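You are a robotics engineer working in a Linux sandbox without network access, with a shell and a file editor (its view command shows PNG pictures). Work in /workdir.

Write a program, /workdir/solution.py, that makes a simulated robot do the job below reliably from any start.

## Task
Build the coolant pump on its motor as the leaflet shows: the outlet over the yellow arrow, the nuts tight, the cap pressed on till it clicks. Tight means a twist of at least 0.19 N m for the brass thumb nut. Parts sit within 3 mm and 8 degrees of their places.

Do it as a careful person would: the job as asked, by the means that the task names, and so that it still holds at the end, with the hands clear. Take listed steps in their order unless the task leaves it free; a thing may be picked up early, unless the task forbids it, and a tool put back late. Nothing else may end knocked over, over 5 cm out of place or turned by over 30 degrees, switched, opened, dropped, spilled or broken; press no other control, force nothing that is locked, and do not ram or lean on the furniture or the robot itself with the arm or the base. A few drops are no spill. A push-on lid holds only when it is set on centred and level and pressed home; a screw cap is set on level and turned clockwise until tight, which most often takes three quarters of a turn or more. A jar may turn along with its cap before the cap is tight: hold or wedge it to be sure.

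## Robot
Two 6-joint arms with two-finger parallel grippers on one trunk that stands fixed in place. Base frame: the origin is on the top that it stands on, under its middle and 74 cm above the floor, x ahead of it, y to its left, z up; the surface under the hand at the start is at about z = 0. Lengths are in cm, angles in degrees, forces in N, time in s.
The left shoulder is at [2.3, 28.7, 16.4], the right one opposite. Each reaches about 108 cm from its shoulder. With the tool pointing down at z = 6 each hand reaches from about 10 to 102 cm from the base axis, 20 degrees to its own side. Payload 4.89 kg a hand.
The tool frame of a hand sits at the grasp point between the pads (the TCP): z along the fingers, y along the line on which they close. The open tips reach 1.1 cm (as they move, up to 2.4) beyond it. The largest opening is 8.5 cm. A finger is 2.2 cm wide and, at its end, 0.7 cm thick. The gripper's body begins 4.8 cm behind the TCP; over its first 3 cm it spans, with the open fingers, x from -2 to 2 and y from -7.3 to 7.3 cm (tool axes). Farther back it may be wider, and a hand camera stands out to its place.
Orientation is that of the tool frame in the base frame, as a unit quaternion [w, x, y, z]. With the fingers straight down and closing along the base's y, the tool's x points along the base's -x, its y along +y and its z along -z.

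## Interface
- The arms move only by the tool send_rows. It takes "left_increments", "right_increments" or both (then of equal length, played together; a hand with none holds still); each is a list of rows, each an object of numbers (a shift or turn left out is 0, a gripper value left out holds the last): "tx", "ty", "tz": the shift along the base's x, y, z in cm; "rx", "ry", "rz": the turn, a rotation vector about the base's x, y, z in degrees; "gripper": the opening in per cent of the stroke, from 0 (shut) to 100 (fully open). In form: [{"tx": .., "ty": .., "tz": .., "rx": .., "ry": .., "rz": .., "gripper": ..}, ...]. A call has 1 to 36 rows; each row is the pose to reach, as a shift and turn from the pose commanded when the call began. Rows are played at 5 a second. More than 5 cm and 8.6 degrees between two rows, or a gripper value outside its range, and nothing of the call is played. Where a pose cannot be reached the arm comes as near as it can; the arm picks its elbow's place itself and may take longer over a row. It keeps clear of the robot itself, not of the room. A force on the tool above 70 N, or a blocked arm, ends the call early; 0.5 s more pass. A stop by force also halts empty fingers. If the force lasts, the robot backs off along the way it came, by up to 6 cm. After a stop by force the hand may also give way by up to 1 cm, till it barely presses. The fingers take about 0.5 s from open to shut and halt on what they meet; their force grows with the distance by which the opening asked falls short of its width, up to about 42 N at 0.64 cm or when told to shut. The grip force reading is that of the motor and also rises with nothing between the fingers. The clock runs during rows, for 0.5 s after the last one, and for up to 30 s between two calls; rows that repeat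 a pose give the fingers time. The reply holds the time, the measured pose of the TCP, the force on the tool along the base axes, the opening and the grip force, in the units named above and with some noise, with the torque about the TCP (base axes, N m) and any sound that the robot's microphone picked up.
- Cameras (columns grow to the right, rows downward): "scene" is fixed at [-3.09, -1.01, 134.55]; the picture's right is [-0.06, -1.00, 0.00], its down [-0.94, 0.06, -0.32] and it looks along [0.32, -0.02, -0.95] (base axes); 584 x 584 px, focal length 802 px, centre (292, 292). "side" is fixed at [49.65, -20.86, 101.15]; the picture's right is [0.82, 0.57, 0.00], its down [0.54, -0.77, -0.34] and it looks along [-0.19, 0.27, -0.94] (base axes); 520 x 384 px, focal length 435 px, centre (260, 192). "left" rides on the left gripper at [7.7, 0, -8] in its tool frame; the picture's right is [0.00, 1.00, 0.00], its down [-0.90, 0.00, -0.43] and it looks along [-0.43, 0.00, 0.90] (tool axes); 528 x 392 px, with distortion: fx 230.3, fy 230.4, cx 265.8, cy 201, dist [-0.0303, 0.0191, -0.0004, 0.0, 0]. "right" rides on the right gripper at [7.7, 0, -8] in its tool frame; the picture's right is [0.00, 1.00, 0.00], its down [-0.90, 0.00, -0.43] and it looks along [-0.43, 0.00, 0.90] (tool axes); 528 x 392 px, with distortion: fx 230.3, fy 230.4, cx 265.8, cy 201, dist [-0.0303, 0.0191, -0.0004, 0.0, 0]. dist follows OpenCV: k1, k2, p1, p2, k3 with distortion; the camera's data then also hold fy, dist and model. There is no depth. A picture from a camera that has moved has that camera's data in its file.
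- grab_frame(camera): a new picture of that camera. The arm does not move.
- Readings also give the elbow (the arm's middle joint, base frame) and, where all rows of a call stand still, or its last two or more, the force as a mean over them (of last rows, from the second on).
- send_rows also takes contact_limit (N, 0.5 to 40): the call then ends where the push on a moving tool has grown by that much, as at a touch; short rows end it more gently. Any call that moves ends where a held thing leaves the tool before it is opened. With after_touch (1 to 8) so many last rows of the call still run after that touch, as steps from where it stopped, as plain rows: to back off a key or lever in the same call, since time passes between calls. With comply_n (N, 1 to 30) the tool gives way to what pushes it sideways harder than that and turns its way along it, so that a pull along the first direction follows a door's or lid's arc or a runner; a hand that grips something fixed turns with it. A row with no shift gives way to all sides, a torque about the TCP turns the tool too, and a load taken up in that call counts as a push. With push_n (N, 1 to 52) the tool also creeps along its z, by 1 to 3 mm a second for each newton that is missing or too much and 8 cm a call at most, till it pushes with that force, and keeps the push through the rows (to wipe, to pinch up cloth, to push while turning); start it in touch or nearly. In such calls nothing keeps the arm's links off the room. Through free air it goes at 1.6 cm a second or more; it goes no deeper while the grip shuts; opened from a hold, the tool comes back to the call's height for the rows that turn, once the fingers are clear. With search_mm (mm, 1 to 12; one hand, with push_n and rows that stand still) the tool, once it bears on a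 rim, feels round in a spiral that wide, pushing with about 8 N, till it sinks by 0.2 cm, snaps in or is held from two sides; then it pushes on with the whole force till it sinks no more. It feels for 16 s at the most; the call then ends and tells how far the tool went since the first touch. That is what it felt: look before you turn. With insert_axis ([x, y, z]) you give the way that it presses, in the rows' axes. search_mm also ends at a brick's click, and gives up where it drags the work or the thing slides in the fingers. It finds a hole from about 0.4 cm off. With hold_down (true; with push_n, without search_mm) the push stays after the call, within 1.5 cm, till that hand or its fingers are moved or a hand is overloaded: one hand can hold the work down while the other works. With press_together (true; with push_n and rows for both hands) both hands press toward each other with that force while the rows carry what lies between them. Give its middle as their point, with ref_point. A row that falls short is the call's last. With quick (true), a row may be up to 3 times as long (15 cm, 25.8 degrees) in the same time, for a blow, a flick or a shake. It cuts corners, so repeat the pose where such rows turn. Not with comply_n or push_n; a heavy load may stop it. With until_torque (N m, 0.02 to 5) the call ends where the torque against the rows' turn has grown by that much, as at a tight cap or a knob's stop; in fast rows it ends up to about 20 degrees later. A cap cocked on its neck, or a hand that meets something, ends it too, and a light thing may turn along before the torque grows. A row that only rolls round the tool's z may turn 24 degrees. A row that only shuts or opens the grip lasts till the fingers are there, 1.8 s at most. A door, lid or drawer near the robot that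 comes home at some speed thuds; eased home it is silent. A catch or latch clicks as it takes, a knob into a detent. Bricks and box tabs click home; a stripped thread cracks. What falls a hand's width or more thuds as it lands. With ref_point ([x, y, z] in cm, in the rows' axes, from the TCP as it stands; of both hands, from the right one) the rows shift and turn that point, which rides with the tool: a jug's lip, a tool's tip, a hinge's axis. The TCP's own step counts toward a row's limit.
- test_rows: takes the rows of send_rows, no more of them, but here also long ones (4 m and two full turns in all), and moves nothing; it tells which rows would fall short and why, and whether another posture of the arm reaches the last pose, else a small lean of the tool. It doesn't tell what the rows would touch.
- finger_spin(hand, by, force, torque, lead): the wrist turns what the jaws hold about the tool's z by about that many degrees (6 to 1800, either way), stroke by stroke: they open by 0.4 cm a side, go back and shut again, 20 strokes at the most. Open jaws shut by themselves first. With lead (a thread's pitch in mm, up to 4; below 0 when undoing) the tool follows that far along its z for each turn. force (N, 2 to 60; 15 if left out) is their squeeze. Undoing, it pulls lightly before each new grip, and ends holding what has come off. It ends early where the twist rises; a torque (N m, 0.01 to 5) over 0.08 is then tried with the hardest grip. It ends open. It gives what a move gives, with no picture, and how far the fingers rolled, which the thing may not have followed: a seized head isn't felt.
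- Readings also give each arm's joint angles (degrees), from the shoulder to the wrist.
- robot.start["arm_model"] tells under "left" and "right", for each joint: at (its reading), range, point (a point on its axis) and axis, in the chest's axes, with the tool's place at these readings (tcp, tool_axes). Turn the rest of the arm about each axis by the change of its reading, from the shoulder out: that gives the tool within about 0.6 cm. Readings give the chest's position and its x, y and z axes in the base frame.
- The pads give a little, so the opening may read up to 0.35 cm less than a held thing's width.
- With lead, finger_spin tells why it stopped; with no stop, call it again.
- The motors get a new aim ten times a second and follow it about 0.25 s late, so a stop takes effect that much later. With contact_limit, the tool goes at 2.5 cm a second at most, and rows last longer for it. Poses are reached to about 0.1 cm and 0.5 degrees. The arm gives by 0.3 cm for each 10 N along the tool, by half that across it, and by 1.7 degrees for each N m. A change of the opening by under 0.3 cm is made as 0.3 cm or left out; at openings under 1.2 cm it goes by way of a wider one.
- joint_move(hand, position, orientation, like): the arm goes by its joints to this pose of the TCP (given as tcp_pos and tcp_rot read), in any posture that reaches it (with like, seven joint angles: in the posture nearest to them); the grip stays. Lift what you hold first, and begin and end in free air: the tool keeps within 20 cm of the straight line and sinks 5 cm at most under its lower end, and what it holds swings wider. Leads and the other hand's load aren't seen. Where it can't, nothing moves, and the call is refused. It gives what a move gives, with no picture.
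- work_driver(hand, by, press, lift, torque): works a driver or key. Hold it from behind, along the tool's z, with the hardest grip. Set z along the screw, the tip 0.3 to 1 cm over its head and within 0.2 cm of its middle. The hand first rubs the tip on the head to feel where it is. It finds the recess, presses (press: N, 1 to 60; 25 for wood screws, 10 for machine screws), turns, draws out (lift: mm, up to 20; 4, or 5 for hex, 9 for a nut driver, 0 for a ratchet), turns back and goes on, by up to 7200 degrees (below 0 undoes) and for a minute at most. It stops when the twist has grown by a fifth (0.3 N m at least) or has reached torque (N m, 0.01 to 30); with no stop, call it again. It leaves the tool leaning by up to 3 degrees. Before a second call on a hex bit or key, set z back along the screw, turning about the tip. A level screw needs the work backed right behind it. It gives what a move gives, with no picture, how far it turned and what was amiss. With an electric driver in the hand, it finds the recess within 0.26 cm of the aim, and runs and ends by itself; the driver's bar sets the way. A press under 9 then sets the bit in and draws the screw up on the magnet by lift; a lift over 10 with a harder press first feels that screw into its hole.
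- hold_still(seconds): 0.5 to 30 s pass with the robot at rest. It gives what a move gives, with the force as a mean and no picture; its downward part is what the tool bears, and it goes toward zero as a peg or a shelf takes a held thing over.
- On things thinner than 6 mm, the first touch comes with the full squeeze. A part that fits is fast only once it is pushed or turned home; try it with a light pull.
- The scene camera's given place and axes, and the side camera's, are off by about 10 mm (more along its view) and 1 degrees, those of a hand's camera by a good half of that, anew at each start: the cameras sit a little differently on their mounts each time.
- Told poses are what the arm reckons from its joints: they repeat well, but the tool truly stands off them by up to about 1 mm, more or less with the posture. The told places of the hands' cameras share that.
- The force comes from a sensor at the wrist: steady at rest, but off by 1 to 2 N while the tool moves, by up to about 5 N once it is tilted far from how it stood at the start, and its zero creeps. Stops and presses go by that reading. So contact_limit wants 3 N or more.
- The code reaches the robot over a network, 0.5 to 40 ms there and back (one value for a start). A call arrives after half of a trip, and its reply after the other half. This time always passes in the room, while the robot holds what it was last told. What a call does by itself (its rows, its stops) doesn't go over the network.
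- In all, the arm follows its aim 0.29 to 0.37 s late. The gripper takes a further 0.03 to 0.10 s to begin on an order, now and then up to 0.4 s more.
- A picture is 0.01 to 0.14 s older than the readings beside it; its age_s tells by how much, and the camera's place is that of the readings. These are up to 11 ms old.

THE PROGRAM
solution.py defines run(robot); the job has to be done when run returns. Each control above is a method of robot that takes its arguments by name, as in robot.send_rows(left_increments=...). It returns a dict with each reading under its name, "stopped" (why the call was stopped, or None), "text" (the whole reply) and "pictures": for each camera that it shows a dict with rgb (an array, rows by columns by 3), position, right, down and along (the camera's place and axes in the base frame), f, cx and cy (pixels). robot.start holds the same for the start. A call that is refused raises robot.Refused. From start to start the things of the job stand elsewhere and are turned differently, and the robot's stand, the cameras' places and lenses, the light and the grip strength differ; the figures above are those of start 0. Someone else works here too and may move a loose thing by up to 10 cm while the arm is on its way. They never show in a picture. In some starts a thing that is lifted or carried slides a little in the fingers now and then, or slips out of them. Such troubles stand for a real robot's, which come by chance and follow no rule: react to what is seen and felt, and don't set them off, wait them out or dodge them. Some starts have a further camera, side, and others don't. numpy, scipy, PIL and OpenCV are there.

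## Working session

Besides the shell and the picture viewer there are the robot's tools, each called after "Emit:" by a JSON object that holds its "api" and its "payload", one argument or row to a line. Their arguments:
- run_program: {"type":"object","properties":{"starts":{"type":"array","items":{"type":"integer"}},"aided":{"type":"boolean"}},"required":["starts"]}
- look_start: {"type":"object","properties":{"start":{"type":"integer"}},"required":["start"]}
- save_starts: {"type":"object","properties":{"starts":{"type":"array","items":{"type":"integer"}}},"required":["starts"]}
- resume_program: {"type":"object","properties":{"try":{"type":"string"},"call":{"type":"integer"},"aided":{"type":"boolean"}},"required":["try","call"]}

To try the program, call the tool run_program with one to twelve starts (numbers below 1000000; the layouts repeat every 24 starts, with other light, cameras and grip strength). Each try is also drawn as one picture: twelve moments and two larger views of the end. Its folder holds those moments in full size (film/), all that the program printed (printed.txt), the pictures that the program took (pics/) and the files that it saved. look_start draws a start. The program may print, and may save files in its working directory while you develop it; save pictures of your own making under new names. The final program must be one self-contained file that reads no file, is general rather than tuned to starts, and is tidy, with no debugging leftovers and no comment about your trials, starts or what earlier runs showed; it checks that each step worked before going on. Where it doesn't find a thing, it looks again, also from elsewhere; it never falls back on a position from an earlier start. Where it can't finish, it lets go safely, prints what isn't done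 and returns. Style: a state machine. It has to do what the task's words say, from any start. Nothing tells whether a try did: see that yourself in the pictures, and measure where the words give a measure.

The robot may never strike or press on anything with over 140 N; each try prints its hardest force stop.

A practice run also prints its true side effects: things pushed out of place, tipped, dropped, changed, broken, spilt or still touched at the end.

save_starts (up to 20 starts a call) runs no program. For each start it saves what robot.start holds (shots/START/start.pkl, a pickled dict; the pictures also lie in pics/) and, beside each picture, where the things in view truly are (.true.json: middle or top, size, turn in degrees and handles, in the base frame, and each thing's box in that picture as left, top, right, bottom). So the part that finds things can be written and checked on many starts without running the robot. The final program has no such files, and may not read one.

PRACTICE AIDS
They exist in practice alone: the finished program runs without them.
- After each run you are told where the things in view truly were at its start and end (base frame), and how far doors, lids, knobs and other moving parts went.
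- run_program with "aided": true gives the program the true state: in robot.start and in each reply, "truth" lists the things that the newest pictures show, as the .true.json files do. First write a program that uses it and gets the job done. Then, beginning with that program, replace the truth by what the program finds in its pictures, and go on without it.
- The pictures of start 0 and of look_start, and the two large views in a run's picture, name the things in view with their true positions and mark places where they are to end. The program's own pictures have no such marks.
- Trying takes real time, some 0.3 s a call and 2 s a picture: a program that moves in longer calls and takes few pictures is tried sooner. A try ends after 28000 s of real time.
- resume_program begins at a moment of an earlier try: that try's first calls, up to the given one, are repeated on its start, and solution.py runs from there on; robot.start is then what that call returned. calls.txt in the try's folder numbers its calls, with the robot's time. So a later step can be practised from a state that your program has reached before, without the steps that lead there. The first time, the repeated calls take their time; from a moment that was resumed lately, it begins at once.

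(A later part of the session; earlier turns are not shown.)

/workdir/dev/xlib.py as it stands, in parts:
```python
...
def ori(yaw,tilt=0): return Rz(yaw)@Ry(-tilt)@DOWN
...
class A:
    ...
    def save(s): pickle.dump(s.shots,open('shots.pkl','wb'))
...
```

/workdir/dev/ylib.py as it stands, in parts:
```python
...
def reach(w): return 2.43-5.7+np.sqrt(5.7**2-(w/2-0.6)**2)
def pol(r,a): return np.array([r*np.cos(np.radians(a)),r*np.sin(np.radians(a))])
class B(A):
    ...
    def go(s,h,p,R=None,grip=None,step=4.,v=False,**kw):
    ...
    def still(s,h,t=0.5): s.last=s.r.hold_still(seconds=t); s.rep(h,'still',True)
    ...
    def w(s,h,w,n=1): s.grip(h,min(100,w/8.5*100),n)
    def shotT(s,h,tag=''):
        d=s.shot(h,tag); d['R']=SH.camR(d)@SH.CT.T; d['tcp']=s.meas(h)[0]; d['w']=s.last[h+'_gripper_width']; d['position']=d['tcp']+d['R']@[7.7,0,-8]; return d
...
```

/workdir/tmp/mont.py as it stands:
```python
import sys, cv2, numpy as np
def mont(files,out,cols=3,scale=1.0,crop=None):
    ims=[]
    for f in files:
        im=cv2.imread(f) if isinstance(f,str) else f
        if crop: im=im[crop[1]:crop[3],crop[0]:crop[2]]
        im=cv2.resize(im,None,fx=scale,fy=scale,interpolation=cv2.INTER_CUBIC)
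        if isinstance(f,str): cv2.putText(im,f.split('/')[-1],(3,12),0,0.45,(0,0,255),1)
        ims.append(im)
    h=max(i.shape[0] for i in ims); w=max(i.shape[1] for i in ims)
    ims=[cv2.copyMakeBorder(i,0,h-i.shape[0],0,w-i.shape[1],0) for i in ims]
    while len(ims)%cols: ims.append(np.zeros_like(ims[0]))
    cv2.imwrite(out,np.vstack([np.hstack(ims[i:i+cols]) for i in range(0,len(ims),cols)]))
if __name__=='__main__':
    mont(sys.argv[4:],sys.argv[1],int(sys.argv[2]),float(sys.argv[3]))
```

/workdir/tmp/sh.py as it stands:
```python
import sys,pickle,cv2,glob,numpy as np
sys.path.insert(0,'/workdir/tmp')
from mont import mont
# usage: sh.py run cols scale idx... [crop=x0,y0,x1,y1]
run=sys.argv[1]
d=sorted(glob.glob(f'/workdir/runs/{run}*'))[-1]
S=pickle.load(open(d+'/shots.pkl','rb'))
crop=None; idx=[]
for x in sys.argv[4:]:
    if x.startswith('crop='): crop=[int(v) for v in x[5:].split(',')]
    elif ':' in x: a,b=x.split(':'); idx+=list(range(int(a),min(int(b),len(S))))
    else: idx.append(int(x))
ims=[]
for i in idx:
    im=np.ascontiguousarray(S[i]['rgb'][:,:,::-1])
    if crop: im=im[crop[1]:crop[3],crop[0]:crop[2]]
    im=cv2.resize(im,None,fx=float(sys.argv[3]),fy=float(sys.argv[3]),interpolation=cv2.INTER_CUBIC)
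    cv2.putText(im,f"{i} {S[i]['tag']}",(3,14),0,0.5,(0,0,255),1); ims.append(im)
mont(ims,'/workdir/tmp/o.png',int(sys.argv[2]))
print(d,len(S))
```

View /workdir/tmp/leaf.png

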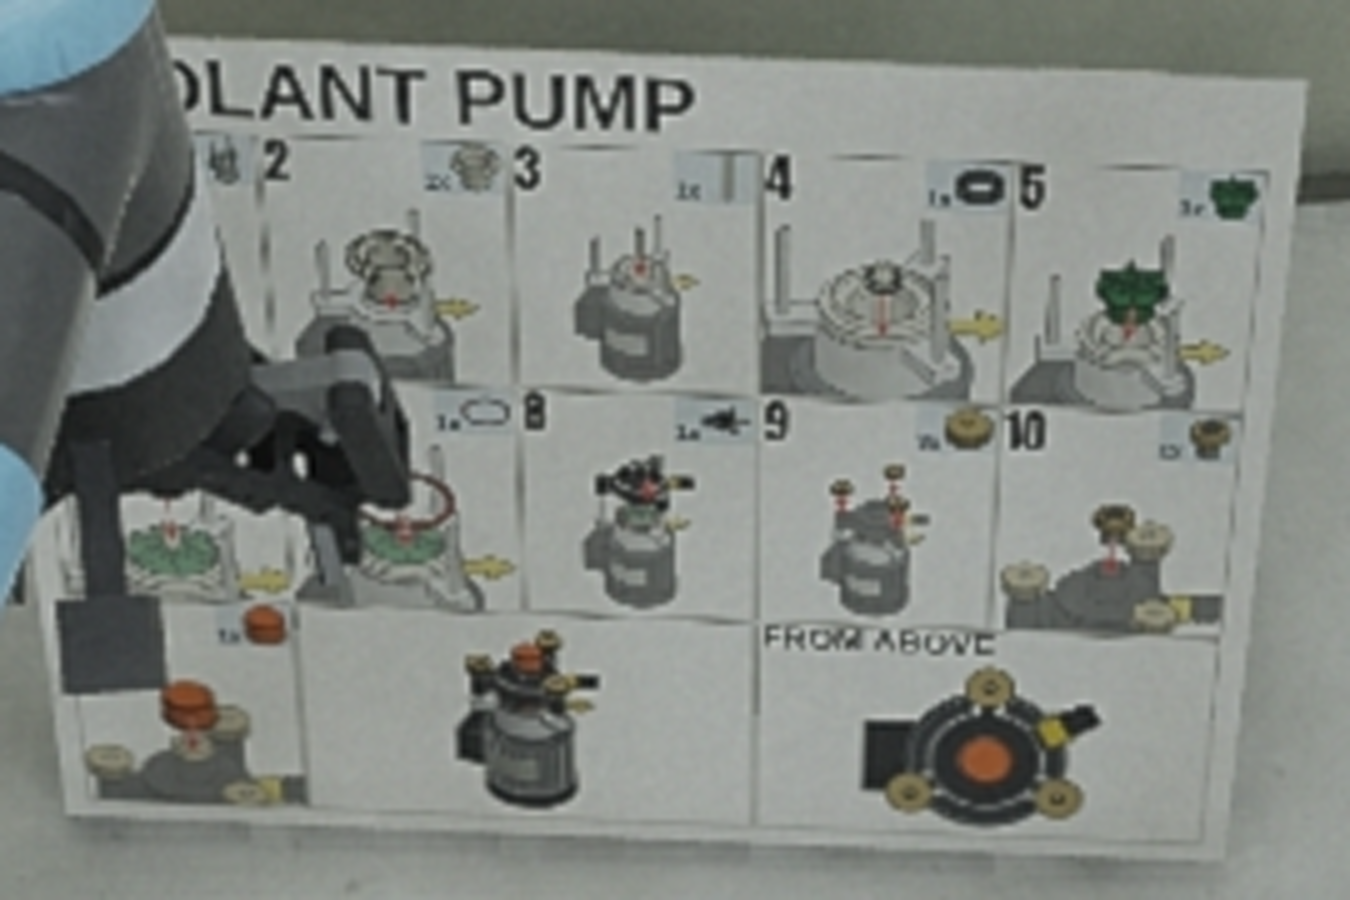

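```bash
cd /workdir; python3 tmp/sh.py 008 3 1 32:38; cat runs/008*/printed.txt | cut -c1-250 | head -40
```

```text
/workdir/runs/008_start0 38
go right t 2.1 stop None [45.0, -54.98, 40.02] want [45.0, -55.0, 40.0] F [0.7, 0.5, -0.2] T [-0.06, 0.12, 0.01] w 8.51 0.1
go left t 3.5 stop None [44.97, 4.97, 30.01] want [45.0, 5.0, 30.0] F [0.3, 0.9, -0.3] T [-0.12, 0.04, 0.01] w 8.51 0.0
go left t 6.0 stop None [43.53, -22.93, 20.95] want [43.56, -22.9, 21.0] F [-0.1, 0.5, -0.2] T [-0.09, -0.02, 0.01] w 8.51 0.1
go left t 8.2 stop None [43.55, -22.95, 21.01] want [43.56, -22.9, 21.0] F [-0.3, 0.4, -0.4] T [-0.08, -0.02, 0.03] w 8.51 0.1
x=43.521(0.006) y=-22.844(0.006) z=0.084(0.016) yaw=-86.003(0.091) | med 0.284 417
go left t 10.2 stop None [36.1, -8.81, 25.97] want [36.17, -8.82, 26.0] F [0.2, -0.3, -0.5] T [0.05, 0.04, 0.01] w 7.33 0.1
go left t 11.8 stop None [36.19, -8.82, 6.98] want [36.17, -8.82, 7.0] F [0.4, 0.2, -0.1] T [-0.05, 0.06, 0.01] w 7.33 0.2
go left t 13.2 stop None [36.16, -8.81, 4.99] want [36.17, -8.82, 5.0] F [-0.1, 0.3, 0.2] T [-0.05, 0.01, 0.02] w 7.33 0.1
grip left t 15.1 stop None [36.16, -8.81, 5.03] want None F [-0.1, 0.0, 0.3] T [0.01, 0.01, 0.02] w 5.68 41.3
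left joints allow a turn about the tool's z of: [220.0, -120.0]
go left t 16.4 stop None [36.14, -8.81, 8.04] want [36.17, -8.82, 8.0] F [0.2, 0.0, -1.3] T [-0.01, 0.05, -0.01] w 5.68 41.4
go left t 18.1 stop None [36.11, -8.78, 26.01] want [36.17, -8.82, 26.0] F [0.2, 0.5, -1.1] T [-0.07, 0.05, -0.02] w 5.68 41.7
go left t 19.5 stop None [43.54, -22.87, 25.97] want [43.52, -22.84, 26.0] F [0.0, 1.1, -0.6] T [-0.19, 0.03, 0.01] w 5.68 41.1
go left t 20.8 stop None [43.53, -22.87, 17.91] want [43.52, -22.84, 17.9] F [0.1, 0.3, -0.2] T [-0.05, 0.03, 0.01] w 5.68 41.5
go left t 23.2 stop stopped in row 10 (left hand): the force on the tool changed by as much as was asked; the commanded pose now lies on the row's line, as far along as the tool got [43.53, -22.89, 15.88] want [43.52, -22.84, 14.0] F [0.1, -0.8, 0.5]
still left t 24.3 stop None [43.53, -22.87, 15.89] want None F [0.2, 0.0, 0.2] T [-0.03, 0.06, 0.03] w 5.68 41.4

grip left t 25.3 stop None [43.53, -22.97, 15.9] want None F [0.5, -2.8, -0.1] T [-0.03, 0.05, 0.02] w 6.34 0.1
left joints allow a turn about the tool's z of: [220.0, -120.0]
go left t 26.4 stop None [43.55, -22.84, 21.01] want [43.52, -22.84, 21.0] F [-0.2, 0.4, -0.8] T [-0.06, -0.02, 0.0] w 6.37 0.1
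go left t 27.4 stop None [43.53, -22.86, 26.07] want [43.52, -22.84, 26.0] F [-0.3, 0.5, -0.7] T [-0.06, -0.03, -0.01] w 6.37 0.1
go left t 30.8 stop None [30.79, 26.53, 25.95] want [30.83, 26.55, 26.0] F [0.2, 0.1, 0.1] T [-0.02, 0.04, -0.01] w 2.84 0.0
go left t 32.5 stop None [30.76, 26.52, 9.47] want [30.83, 26.55, 9.43] F [-0.2, 0.3, -0.2] T [-0.05, -0.04, 0.04] w 2.84 0.1
go left t 33.9 stop None [30.81, 26.53, 7.5] want [30.83, 26.55, 7.43] F [0.0, -0.3, 0.1] T [0.03, 0.01, 0.02] w 2.84 0.1
grip left t 35.2 stop None [30.81, 26.53, 7.51] want None F [0.3, 0.2, 0.3] T [-0.04, 0.05, 0.02] w 0.79 41.7
left joints allow a turn about the tool's z of: [110.0, -230.0]
go left t 36.5 stop None [30.79, 26.52, 10.45] want [30.83, 26.55, 10.43] F [-0.2, 0.6, -0.9] T [-0.1, -0.02, 0.01] w 0.79 42.0
go left t 37.9 stop None [30.8, 26.54, 26.03] want [30.83, 26.55, 26.0] F [0.1, 0.1, -1.0] T [-0.02, 0.02, 0.0] w 0.79 42.1
go left t 41.2 stop None [43.5, -22.9, 26.02] want [43.52, -22.84, 26.0] F [-0.1, 0.6, 0.2] T [-0.08, 0.02, 0.01] w 0.79 42.0
go left t 42.4 stop None [43.5, -22.87, 17.74] want [43.52, -22.84, 17.73] F [0.6, 0.4, 0.3] T [-0.04, 0.09, 0.03] w 0.79 41.5
go left t 44.2 stop stopped in row 6 (left hand): the force on the tool changed by as much as was asked; the commanded pose now lies on the row's line, as far along as the tool got [43.53, -22.89, 16.8] want [43.52, -22.84, 15.83] F [0.4, 0.4, 1.0] T
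still left t 45.2 stop None [43.52, -22.88, 16.8] want None F [-0.2, 0.2, 0.6] T [-0.04, -0.03, 0.02] w 0.79 42.0

grip left t 46.3 stop None [43.52, -22.88, 16.8] want None F [0.0, 0.5, 0.6] T [-0.08, 0.0, 0.02] w 1.65 0.0
left joints allow a turn about the tool's z of: [220.0, -120.0]
go left t 47.4 stop None [43.54, -22.85, 20.98] want [43.52, -22.84, 21.0] F [0.2, 0.6, -1.0] T [-0.1, 0.05, 0.0] w 1.65 0.1
go left t 48.5 stop None [43.54, -22.85, 26.02] want [43.52, -22.84, 26.0] F [-0.2, 0.0, -0.9] T [-0.01, 0.0, -0.02] w 1.65 0.1
go left t 51.6 stop None [30.58, 21.62, 25.98] want [30.6, 21.6, 26.0] F [-0.1, 0.3, -0.2] T [-0.06, -0.01, 0.01] w 3.04 0.0
go left t 53.5 stop None [30.54, 21.58, 5.83] want [30.6, 21.6, 5.84] F [0.0, 0.3, 0.1] T [-0.04, 0.01, 0.02] w 3.04 0.1
go left t 55.0 stop None [30.57, 21.58, 3.89] want [30.6, 21.6, 3.84] F [-0.2, 0.2, 0.1] T [-0.02, -0.01, 0.02] w 3.04 0.0
```

View /workdir/tmp/o.png

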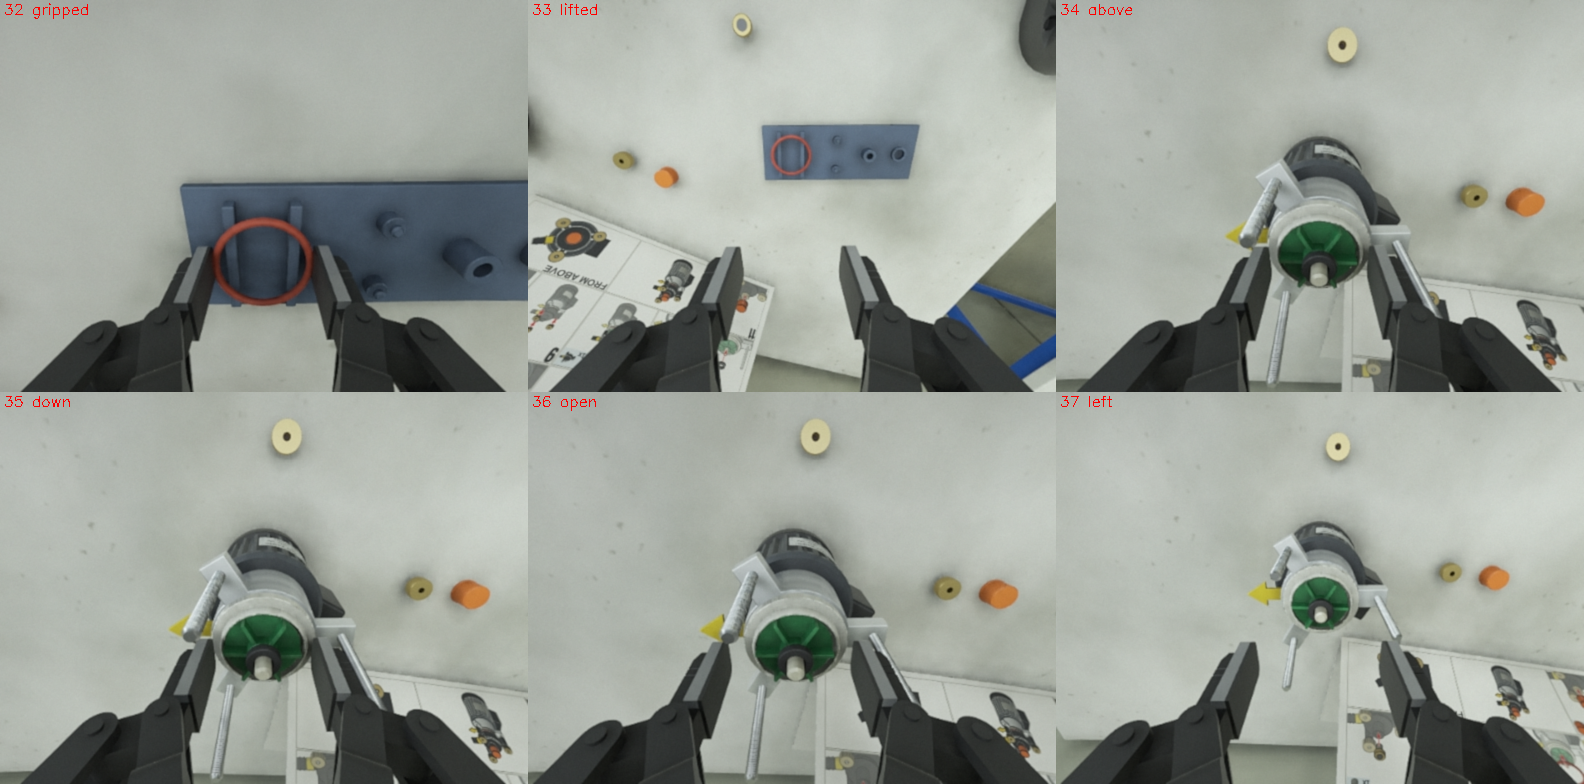

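```bash
cd /workdir; cat > solution.py <<'EOF'
import sys; sys.path.insert(0,'/workdir/dev')
from ylib import *
def run(robot):
    a=B(robot); L='left'
    M=np.array([43.52,-22.84]); my=-86.0; yaw=my+60
    S=np.array([34.9,16.38])
    for tip,close in ((1.0,5.3),(1.0,4.8),(1.3,4.8)):
        a.go(L,[*S,15],ori(22),grip=6.8/8.5*100)
        a.go(L,[*S,tip+reach(5.5)+2]); a.go(L,[*S,tip+reach(5.5)],step=1,contact_limit=10)
        a.w(L,close,2); a.shotT(L,'gripped'); a.still(L)
        a.go(L,[*S,tip+reach(5.5)+1],step=.3); a.shotT(L,'lift1'); print([ (t['name'],t.get('middle') or t.get('centre')) for t in a.truth if 'seal' in t['name']])
        a.go(L,[*S,tip+reach(5.5)+5],step=2); a.shotT(L,'lift5');print([t for t in a.truth if 'seal' in t['name']])
        a.go(L,[*S,tip+reach(5.5)+.1],step=1); a.w(L,6.8)
    a.save()
EOF
```

```text
(no output)
```

Emit:
{"api": "resume_program", "payload": {
  "try": "008_start0",
  "call": 101,
  "aided": true
}}

```text
start 0: the program ran to its end; ended at 153 s after 36 calls; force stops 0; side effects: none; picture: runs/009_start0/film.png
truly, at the start (base frame, cm): pump motor middle [44.3, -22.5, 8.9], turned -116.0 degrees; white rear casing middle [36.2, -8.8, 2.1], turned -138.0 degrees; ceramic spindle middle [30.8, 26.5, 3.4], turned -68.0 degrees; carbon thrust ring middle [30.6, 21.6, 1.7], turned -68.0 degrees; carbon thrust ring middle [34.5, 23.2, 1.7], turned -68.0 degrees; green impeller middle [27.5, -1.5, 1.5], turned 87.0 degrees; red casing seal middle [34.9, 16.3, 1.6], turned -68.0 degrees; black front casing middle [20.2, -16.2, 2.3], turned -163.0 degrees; brass inlet strainer middle [23.0, 5.8, 1.1], turned -51.0 degrees; brass thumb nut middle [44.5, -6.0, 0.8], turned -74.0 degrees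; brass thumb nut middle [31.7, -21.7, 0.8], turned 28.0 degrees; brass thumb nut middle [21.8, -29.4, 0.8], turned -66.0 degrees; orange inlet cap middle [44.9, 0.2, 0.9], turned -149.0 degrees; pump leaflet middle [67.5, 0.9, 13.3], turned -97.0 degrees; pump parts board middle [32.3, 22.8, 1.1], turned -68.0 degrees
truly, at the end (base frame, cm): pump motor middle [44.3, -22.5, 8.9], turned -116.0 degrees; white rear casing middle [43.5, -22.8, 11.6], turned -131.0 degrees; ceramic spindle middle [43.5, -22.9, 12.7], turned 5.0 degrees; carbon thrust ring middle [43.5, -22.9, 10.9], turned -88.0 degrees; carbon thrust ring middle [43.6, -22.9, 14.4], turned -86.0 degrees; green impeller middle [43.5, -22.9, 12.7], turned 91.0 degrees; red casing seal middle [35.1, 16.4, 1.6], turned -68.0 degrees; black front casing middle [20.2, -16.2, 2.3], turned -163.0 degrees; brass inlet strainer middle [23.0, 5.8, 1.1], turned -51.0 degrees; brass thumb nut middle [44.5, -6.0, 0.8], turned -74.0 degrees; brass thumb nut middle [31.7, -21.7, 0.8], turned 28.0 degrees; brass thumb nut middle [21.8, -29.4, 0.8], turned -66.0 degrees; orange inlet cap middle [44.9, 0.2, 0.9], turned -149.0 degrees; pump parts board middle [32.4, 22.8, 1.1], turned -68.0 degrees; pump leaflet middle [67.5, 0.9, 13.3], turned -97.0 degrees
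o left t 131.3 stop None [34.88, 16.36, 2.99] want [34.9, 16.38, 3.01] F [0.0, 0.5, 0.6] T [-0.08, 0.01, 0.04] w 6.83 0.0
grip left t 132.5 stop None [34.88, 16.36, 2.99] want None F [0.4, 0.2, 0.5] T [-0.04, 0.08, 0.03] w 4.88 0.2
left joints allow a turn about the tool's z of: [210.0, -130.0]
still left t 133.6 stop None [34.88, 16.36, 2.99] want None F [0.3, 0.1, 0.7] T [-0.03, 0.06, 0.03] w 4.88 0.6

go left t 135.0 stop None [34.87, 16.38, 3.99] want [34.9, 16.38, 4.01] F [-0.3, 0.3, -1.0] T [-0.05, -0.03, -0.01] w 4.85 0.0
[('red casing seal', [34.9, 16.4, 1.6])]
go left t 136.1 stop None [34.83, 16.37, 8.02] want [34.9, 16.38, 8.01] F [0.4, 0.3, -0.5] T [-0.06, 0.07, 0.0] w 4.85 0.1
[{'name': 'red casing seal', 'centre': [34.9, 16.4, 1.6], 'size': [5.7, 5.7, 0.4], 'yaw': -68.0, 'tilt': 0, 'foot_top_z': [1.4, 1.8]}]
go left t 138.4 stop None [35.0, 16.27, 3.88] want [34.9, 16.38, 3.11] F [-2.0, 0.2, 22.5] T [0.06, 0.19, 0.02] w 4.85 6.4
grip left t 140.3 stop None [35.05, 16.27, 3.94] want None F [0.1, 0.3, -0.6] T [-0.05, 0.02, 0.0] w 6.8 0.0
left joints allow a turn about the tool's z of: [210.0, -130.0]
go left t 141.5 stop None [34.89, 16.38, 14.98] want [34.9, 16.38, 15.0] F [0.1, 0.2, -0.2] T [-0.03, 0.04, 0.0] w 6.8 0.1
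go left t 142.8 stop None [34.85, 16.37, 5.3] want [34.9, 16.38, 5.31] F [0.1, 0.2, 0.4] T [-0.03, 0.04, 0.0] w 6.8 0.1
go left t 144.2 stop None [34.86, 16.37, 3.29] want [34.9, 16.38, 3.31] F [0.1, 0.1, 0.1] T [-0.02, 0.03, 0.0] w 6.8 0.1
grip left t 145.4 stop None [34.86, 16.37, 3.27] want None F [0.3, 0.0, 0.1] T [0.0, 0.05, 0.0] w 4.85 0.4
left joints allow a turn about the tool's z of: [210.0, -130.0]
still left t 146.5 stop None [34.86, 16.37, 3.28] want None F [0.4, 0.2, 0.2] T [-0.04, 0.08, 0.01] w 4.79 0.3

go left t 147.9 stop None [34.85, 16.39, 4.27] want [34.9, 16.38, 4.31] F [0.8, 0.2, -1.3] T [-0.04, 0.14, 0.01] w 4.79 0.0
[('red casing seal', [35.0, 16.4, 1.6])]
go left t 149.0 stop None [34.83, 16.36, 8.27] want [34.9, 16.38, 8.31] F [0.1, 0.3, -0.9] T [-0.04, 0.05, -0.01] w 4.79 0.1
[{'name': 'red casing seal', 'centre': [35.0, 16.4, 1.6], 'size': [5.7, 5.7, 0.4], 'yaw': -68.0, 'tilt': 0, 'foot_top_z': [1.4, 1.8]}]
go left t 150.7 stop None [34.91, 16.31, 3.88] want [34.9, 16.38, 3.41] F [-4.0, 0.6, 14.5] T [0.11, 0.12, 0.02] w 4.88 3.8
grip left t 152.6 stop None [34.93, 16.31, 3.92] want None F [-0.1, 0.1, 0.0] T [-0.03, 0.01, 0.02] w 6.8 0.0
left joints allow a turn about the tool's z of: [210.0, -130.0]
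```

```bash
cd /workdir; head -20 runs/009*/printed.txt | cut -c1-200; python3 tmp/sh.py 009 3 2 0:9 crop=140,170,390,340
```

```text
go left t 116.1 stop None [34.88, 16.33, 14.95] want [34.9, 16.38, 15.0] F [0.0, 0.0, 0.0] T [0.0, 0.01, 0.02] w 6.86 0.1
go left t 117.4 stop None [34.87, 16.37, 5.01] want [34.9, 16.38, 5.01] F [0.3, 0.3, -0.2] T [-0.06, 0.04, 0.01] w 6.86 0.0
go left t 118.8 stop None [34.88, 16.36, 2.98] want [34.9, 16.38, 3.01] F [-0.2, 0.2, 0.5] T [-0.03, -0.01, 0.01] w 6.86 0.1
grip left t 120.3 stop None [34.88, 16.35, 2.98] want None F [0.1, 0.0, 0.5] T [0.0, 0.03, 0.01] w 5.15 0.0
left joints allow a turn about the tool's z of: [210.0, -130.0]
still left t 121.3 stop None [34.88, 16.35, 2.98] want None F [-0.3, 0.2, 0.3] T [-0.03, -0.01, 0.01] w 5.21 1.6

go left t 122.7 stop None [34.89, 16.34, 3.97] want [34.9, 16.38, 4.01] F [-0.6, 0.0, -0.9] T [-0.02, -0.06, -0.03] w 5.15 0.0
[('red casing seal', [34.9, 16.4, 1.6])]
go left t 123.8 stop None [34.87, 16.37, 8.03] want [34.9, 16.38, 8.01] F [0.2, 0.1, -0.6] T [-0.01, 0.05, -0.01] w 5.15 0.0
[{'name': 'red casing seal', 'centre': [34.9, 16.4, 1.6], 'size': [5.7, 5.7, 0.4], 'yaw': -68.0, 'tilt': 0, 'foot_top_z': [1.4, 1.8]}]
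go left t 125.5 stop None [34.93, 16.3, 3.8] want [34.9, 16.38, 3.11] F [-4.0, -0.7, 20.5] T [0.05, 0.05, 0.06] w 5.31 5.4
grip left t 127.3 stop None [34.96, 16.32, 3.86] want None F [0.0, 0.4, 0.2] T [-0.06, 0.03, 0.0] w 6.83 0.1
left joints allow a turn about the tool's z of: [210.0, -130.0]
go left t 128.6 stop None [34.87, 16.4, 14.97] want [34.9, 16.38, 15.0] F [-0.1, -0.1, -0.3] T [0.0, -0.01, -0.01] w 6.86 0.1
go left t 129.8 stop None [34.86, 16.37, 4.98] want [34.9, 16.38, 5.01] F [0.0, 0.0, 0.3] T [0.0, 0.0, 0.02] w 6.83 0.0
go left t 131.3 stop None [34.88, 16.36, 2.99] want [34.9, 16.38, 3.01] F [0.0, 0.5, 0.6] T [-0.08, 0.01, 0.04] w 6.83 0.0
grip left t 132.5 stop None [34.88, 16.36, 2.99] want None F [0.4, 0.2, 0.5] T [-0.04, 0.08, 0.03] w 4.88 0.2
left joints allow a turn about the tool's z of: [210.0, -130.0]
still left t 133.6 stop None [34.88, 16.36, 2.99] want None F [0.3, 0.1, 0.7] T [-0.03, 0.06, 0.03] w 4.88 0.6
/workdir/runs/009_start0 9
```

View /workdir/tmp/o.png

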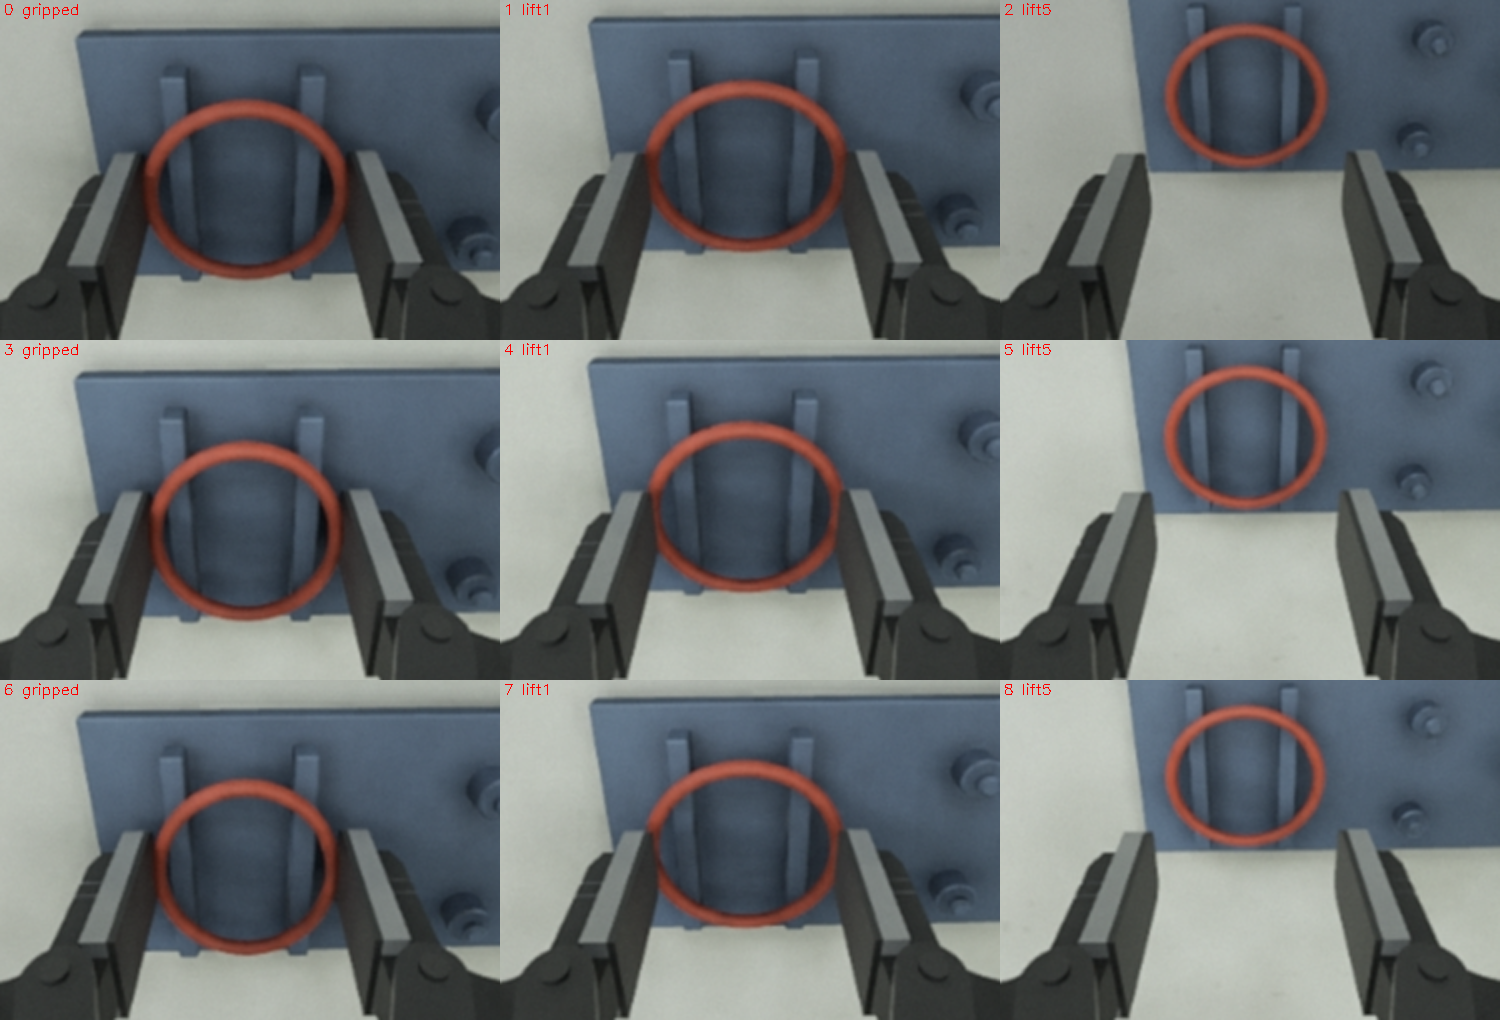

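```bash
cd /workdir; cat > solution.py <<'EOF'
import sys; sys.path.insert(0,'/workdir/dev')
from ylib import *
def run(robot):
    a=B(robot); L='left'
    M=np.array([43.52,-22.84]); my=-86.0; yaw=my+60
    S=np.array([34.9,16.36]); G=S+pol(2.63,22)
    def tr(): print([t for t in a.truth if 'seal' in t['name']])
    tip=1.3
    a.go(L,[*G,15],ori(-68),grip=1.8/8.5*100)
    a.go(L,[*G,tip+2.43+2]); a.go(L,[*G,tip+2.43],step=1,contact_limit=10); a.shotT(L,'open')
    a.w(L,0,2); a.shotT(L,'gripped'); a.still(L); tr()
    a.go(L,[*G,tip+2.43+1],step=.3); a.shotT(L,'lift1'); tr()
    a.go(L,[*G,26]); a.shotT(L,'lift');tr()
    Q=M+pol(2.63,yaw+90)
    a.go(L,[*Q,26],ori(yaw)); a.go(L,[*Q,18]); a.shotT(L,'above');tr()
    a.go(L,[*Q,15.2],step=.3,contact_limit=5); a.still(L); a.shotT(L,'down');tr()
    a.w(L,1.2,2); a.shotT(L,'open'); tr()
    a.go(L,[*Q,21]); a.shotT(L,'left'); tr()
    a.go(L,[*M,21]); a.shotT(L,'left'); tr()
    a.save()
EOF
```

```text
(no output)
```

Emit:
{"api": "resume_program", "payload": {
  "try": "008_start0",
  "call": 101,
  "aided": true
}}

```text
start 0: the program ran to its end; ended at 135 s after 23 calls; force stops 0; side effects: none; picture: runs/010_start0/film.png
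truly, at the start (base frame, cm): pump motor middle [44.3, -22.5, 8.9], turned -116.0 degrees; white rear casing middle [36.2, -8.8, 2.1], turned -138.0 degrees; ceramic spindle middle [30.8, 26.5, 3.4], turned -68.0 degrees; carbon thrust ring middle [30.6, 21.6, 1.7], turned -68.0 degrees; carbon thrust ring middle [34.5, 23.2, 1.7], turned -68.0 degrees; green impeller middle [27.5, -1.5, 1.5], turned 87.0 degrees; red casing seal middle [34.9, 16.3, 1.6], turned -68.0 degrees; black front casing middle [20.2, -16.2, 2.3], turned -163.0 degrees; brass inlet strainer middle [23.0, 5.8, 1.1], turned -51.0 degrees; brass thumb nut middle [44.5, -6.0, 0.8], turned -74.0 degrees; brass thumb nut middle [31.7, -21.7, 0.8], turned 28.0 degrees; brass thumb nut middle [21.8, -29.4, 0.8], turned -66.0 degrees; orange inlet cap middle [44.9, 0.2, 0.9], turned -149.0 degrees; pump leaflet middle [67.5, 0.9, 13.3], turned -97.0 degrees; pump parts board middle [32.3, 22.8, 1.1], turned -68.0 degrees
truly, at the end (base frame, cm): pump motor middle [44.3, -22.5, 8.9], turned -116.0 degrees; white rear casing middle [43.5, -22.9, 11.6], turned -131.0 degrees; ceramic spindle middle [43.5, -22.9, 12.7], turned 3.0 degrees; carbon thrust ring middle [43.5, -23.0, 14.4], turned -84.0 degrees; green impeller middle [43.5, -22.9, 12.7], turned 91.0 degrees; red casing seal middle [43.6, -22.7, 13.6], turned -28.0 degrees; black front casing middle [20.2, -16.2, 2.3], turned -163.0 degrees; brass inlet strainer middle [23.0, 5.8, 1.1], turned -51.0 degrees; brass thumb nut middle [44.5, -6.0, 0.8], turned -74.0 degrees; brass thumb nut middle [31.7, -21.7, 0.8], turned 28.0 degrees; brass thumb nut middle [21.8, -29.4, 0.8], turned -66.0 degrees; orange inlet cap middle [44.9, 0.2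, 0.9], turned -149.0 degrees; pump leaflet middle [67.5, 0.9, 13.3], turned -97.0 degrees
 None F [-0.1, 0.4, 0.5] T [-0.08, -0.01, 0.01] w 0.59 41.8

[{'name': 'red casing seal', 'centre': [35.0, 16.5, 1.6], 'size': [5.7, 5.7, 0.4], 'yaw': -70.0, 'tilt': 1, 'foot_top_z': [1.4, 1.9]}]
go left t 122.5 stop None [37.34, 17.36, 4.66] want [37.34, 17.35, 4.73] F [0.0, 0.3, -0.6] T [-0.06, 0.02, -0.01] w 0.59 40.8
[{'name': 'red casing seal', 'centre': [35.0, 16.5, 2.6], 'size': [5.7, 5.7, 0.4], 'yaw': -70.0, 'tilt': 1, 'foot_top_z': [2.4, 2.8]}]
go left t 124.4 stop None [37.35, 17.38, 25.97] want [37.34, 17.35, 26.0] F [0.1, 0.2, -1.0] T [-0.03, 0.02, -0.01] w 0.59 40.5
[{'name': 'red casing seal', 'centre': [35.0, 16.5, 23.9], 'size': [5.7, 5.7, 0.4], 'yaw': -70.0, 'tilt': 1, 'foot_top_z': [23.7, 24.2]}]
go left t 127.1 stop None [44.63, -20.52, 25.95] want [44.67, -20.48, 26.0] F [0.3, 0.1, 0.0] T [-0.04, 0.06, 0.0] w 0.59 40.7
go left t 128.1 stop None [44.68, -20.44, 18.0] want [44.67, -20.48, 18.0] F [0.3, 0.3, 0.1] T [-0.02, 0.06, 0.03] w 0.59 41.2
[{'name': 'red casing seal', 'centre': [43.5, -22.7, 15.9], 'size': [5.7, 5.7, 0.4], 'yaw': -28.0, 'tilt': 1, 'foot_top_z': [15.7, 16.2]}]
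go left t 130.3 stop stopped in row 8 (left hand): the force on the tool changed by as much as was asked; the commanded pose now lies on the row's line, as far along as the tool got [44.68, -20.42, 16.43] want [44.67, -20.48, 15.2] F [-0.2, 0.7, 1.7] T [-0.03, 0.02, 0.02] w 0.59 41.0
still left t 131.3 stop None [44.67, -20.41, 16.43] want None F [-0.4, 0.9, 1.6] T [-0.04, -0.02, 0.02] w 0.59 40.4

[{'name': 'red casing seal', 'centre': [43.5, -22.7, 14.4], 'size': [5.7, 5.7, 0.4], 'yaw': -28.0, 'tilt': 1, 'foot_top_z': [14.1, 14.6]}]
grip left t 132.6 stop None [44.69, -20.4, 16.54] want None F [0.3, 1.3, 2.5] T [0.01, 0.05, 0.0] w 1.19 0.0
left joints allow a turn about the tool's z of: [190.0, -150.0]
[{'name': 'red casing seal', 'centre': [43.6, -22.7, 13.6], 'size': [5.7, 5.7, 0.4], 'yaw': -28.0, 'tilt': 6, 'foot_top_z': [13.0, 14.1]}]
go left t 133.7 stop None [44.66, -20.47, 21.0] want [44.67, -20.48, 21.0] F [0.0, 0.6, -1.0] T [-0.1, 0.01, 0.0] w 1.19 0.0
[{'name': 'red casing seal', 'centre': [43.6, -22.7, 13.6], 'size': [5.7, 5.7, 0.4], 'yaw': -28.0, 'tilt': 6, 'foot_top_z': [13.1, 14.1]}]
go left t 134.5 stop None [43.48, -22.82, 21.01] want [43.52, -22.84, 21.0] F [0.6, 0.5, -0.5] T [-0.07, 0.11, 0.0] w 1.19 0.0
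[{'name': 'red casing seal', 'centre': [43.6, -22.7, 13.6], 'size': [5.7, 5.7, 0.4], 'yaw': -28.0, 'tilt': 6, 'foot_top_z': [13.1, 14.1]}]
```

```bash
cd /workdir; python3 tmp/sh.py 010 3 2 0:9 crop=100,130,370,350
```

```text
/workdir/runs/010_start0 9
```

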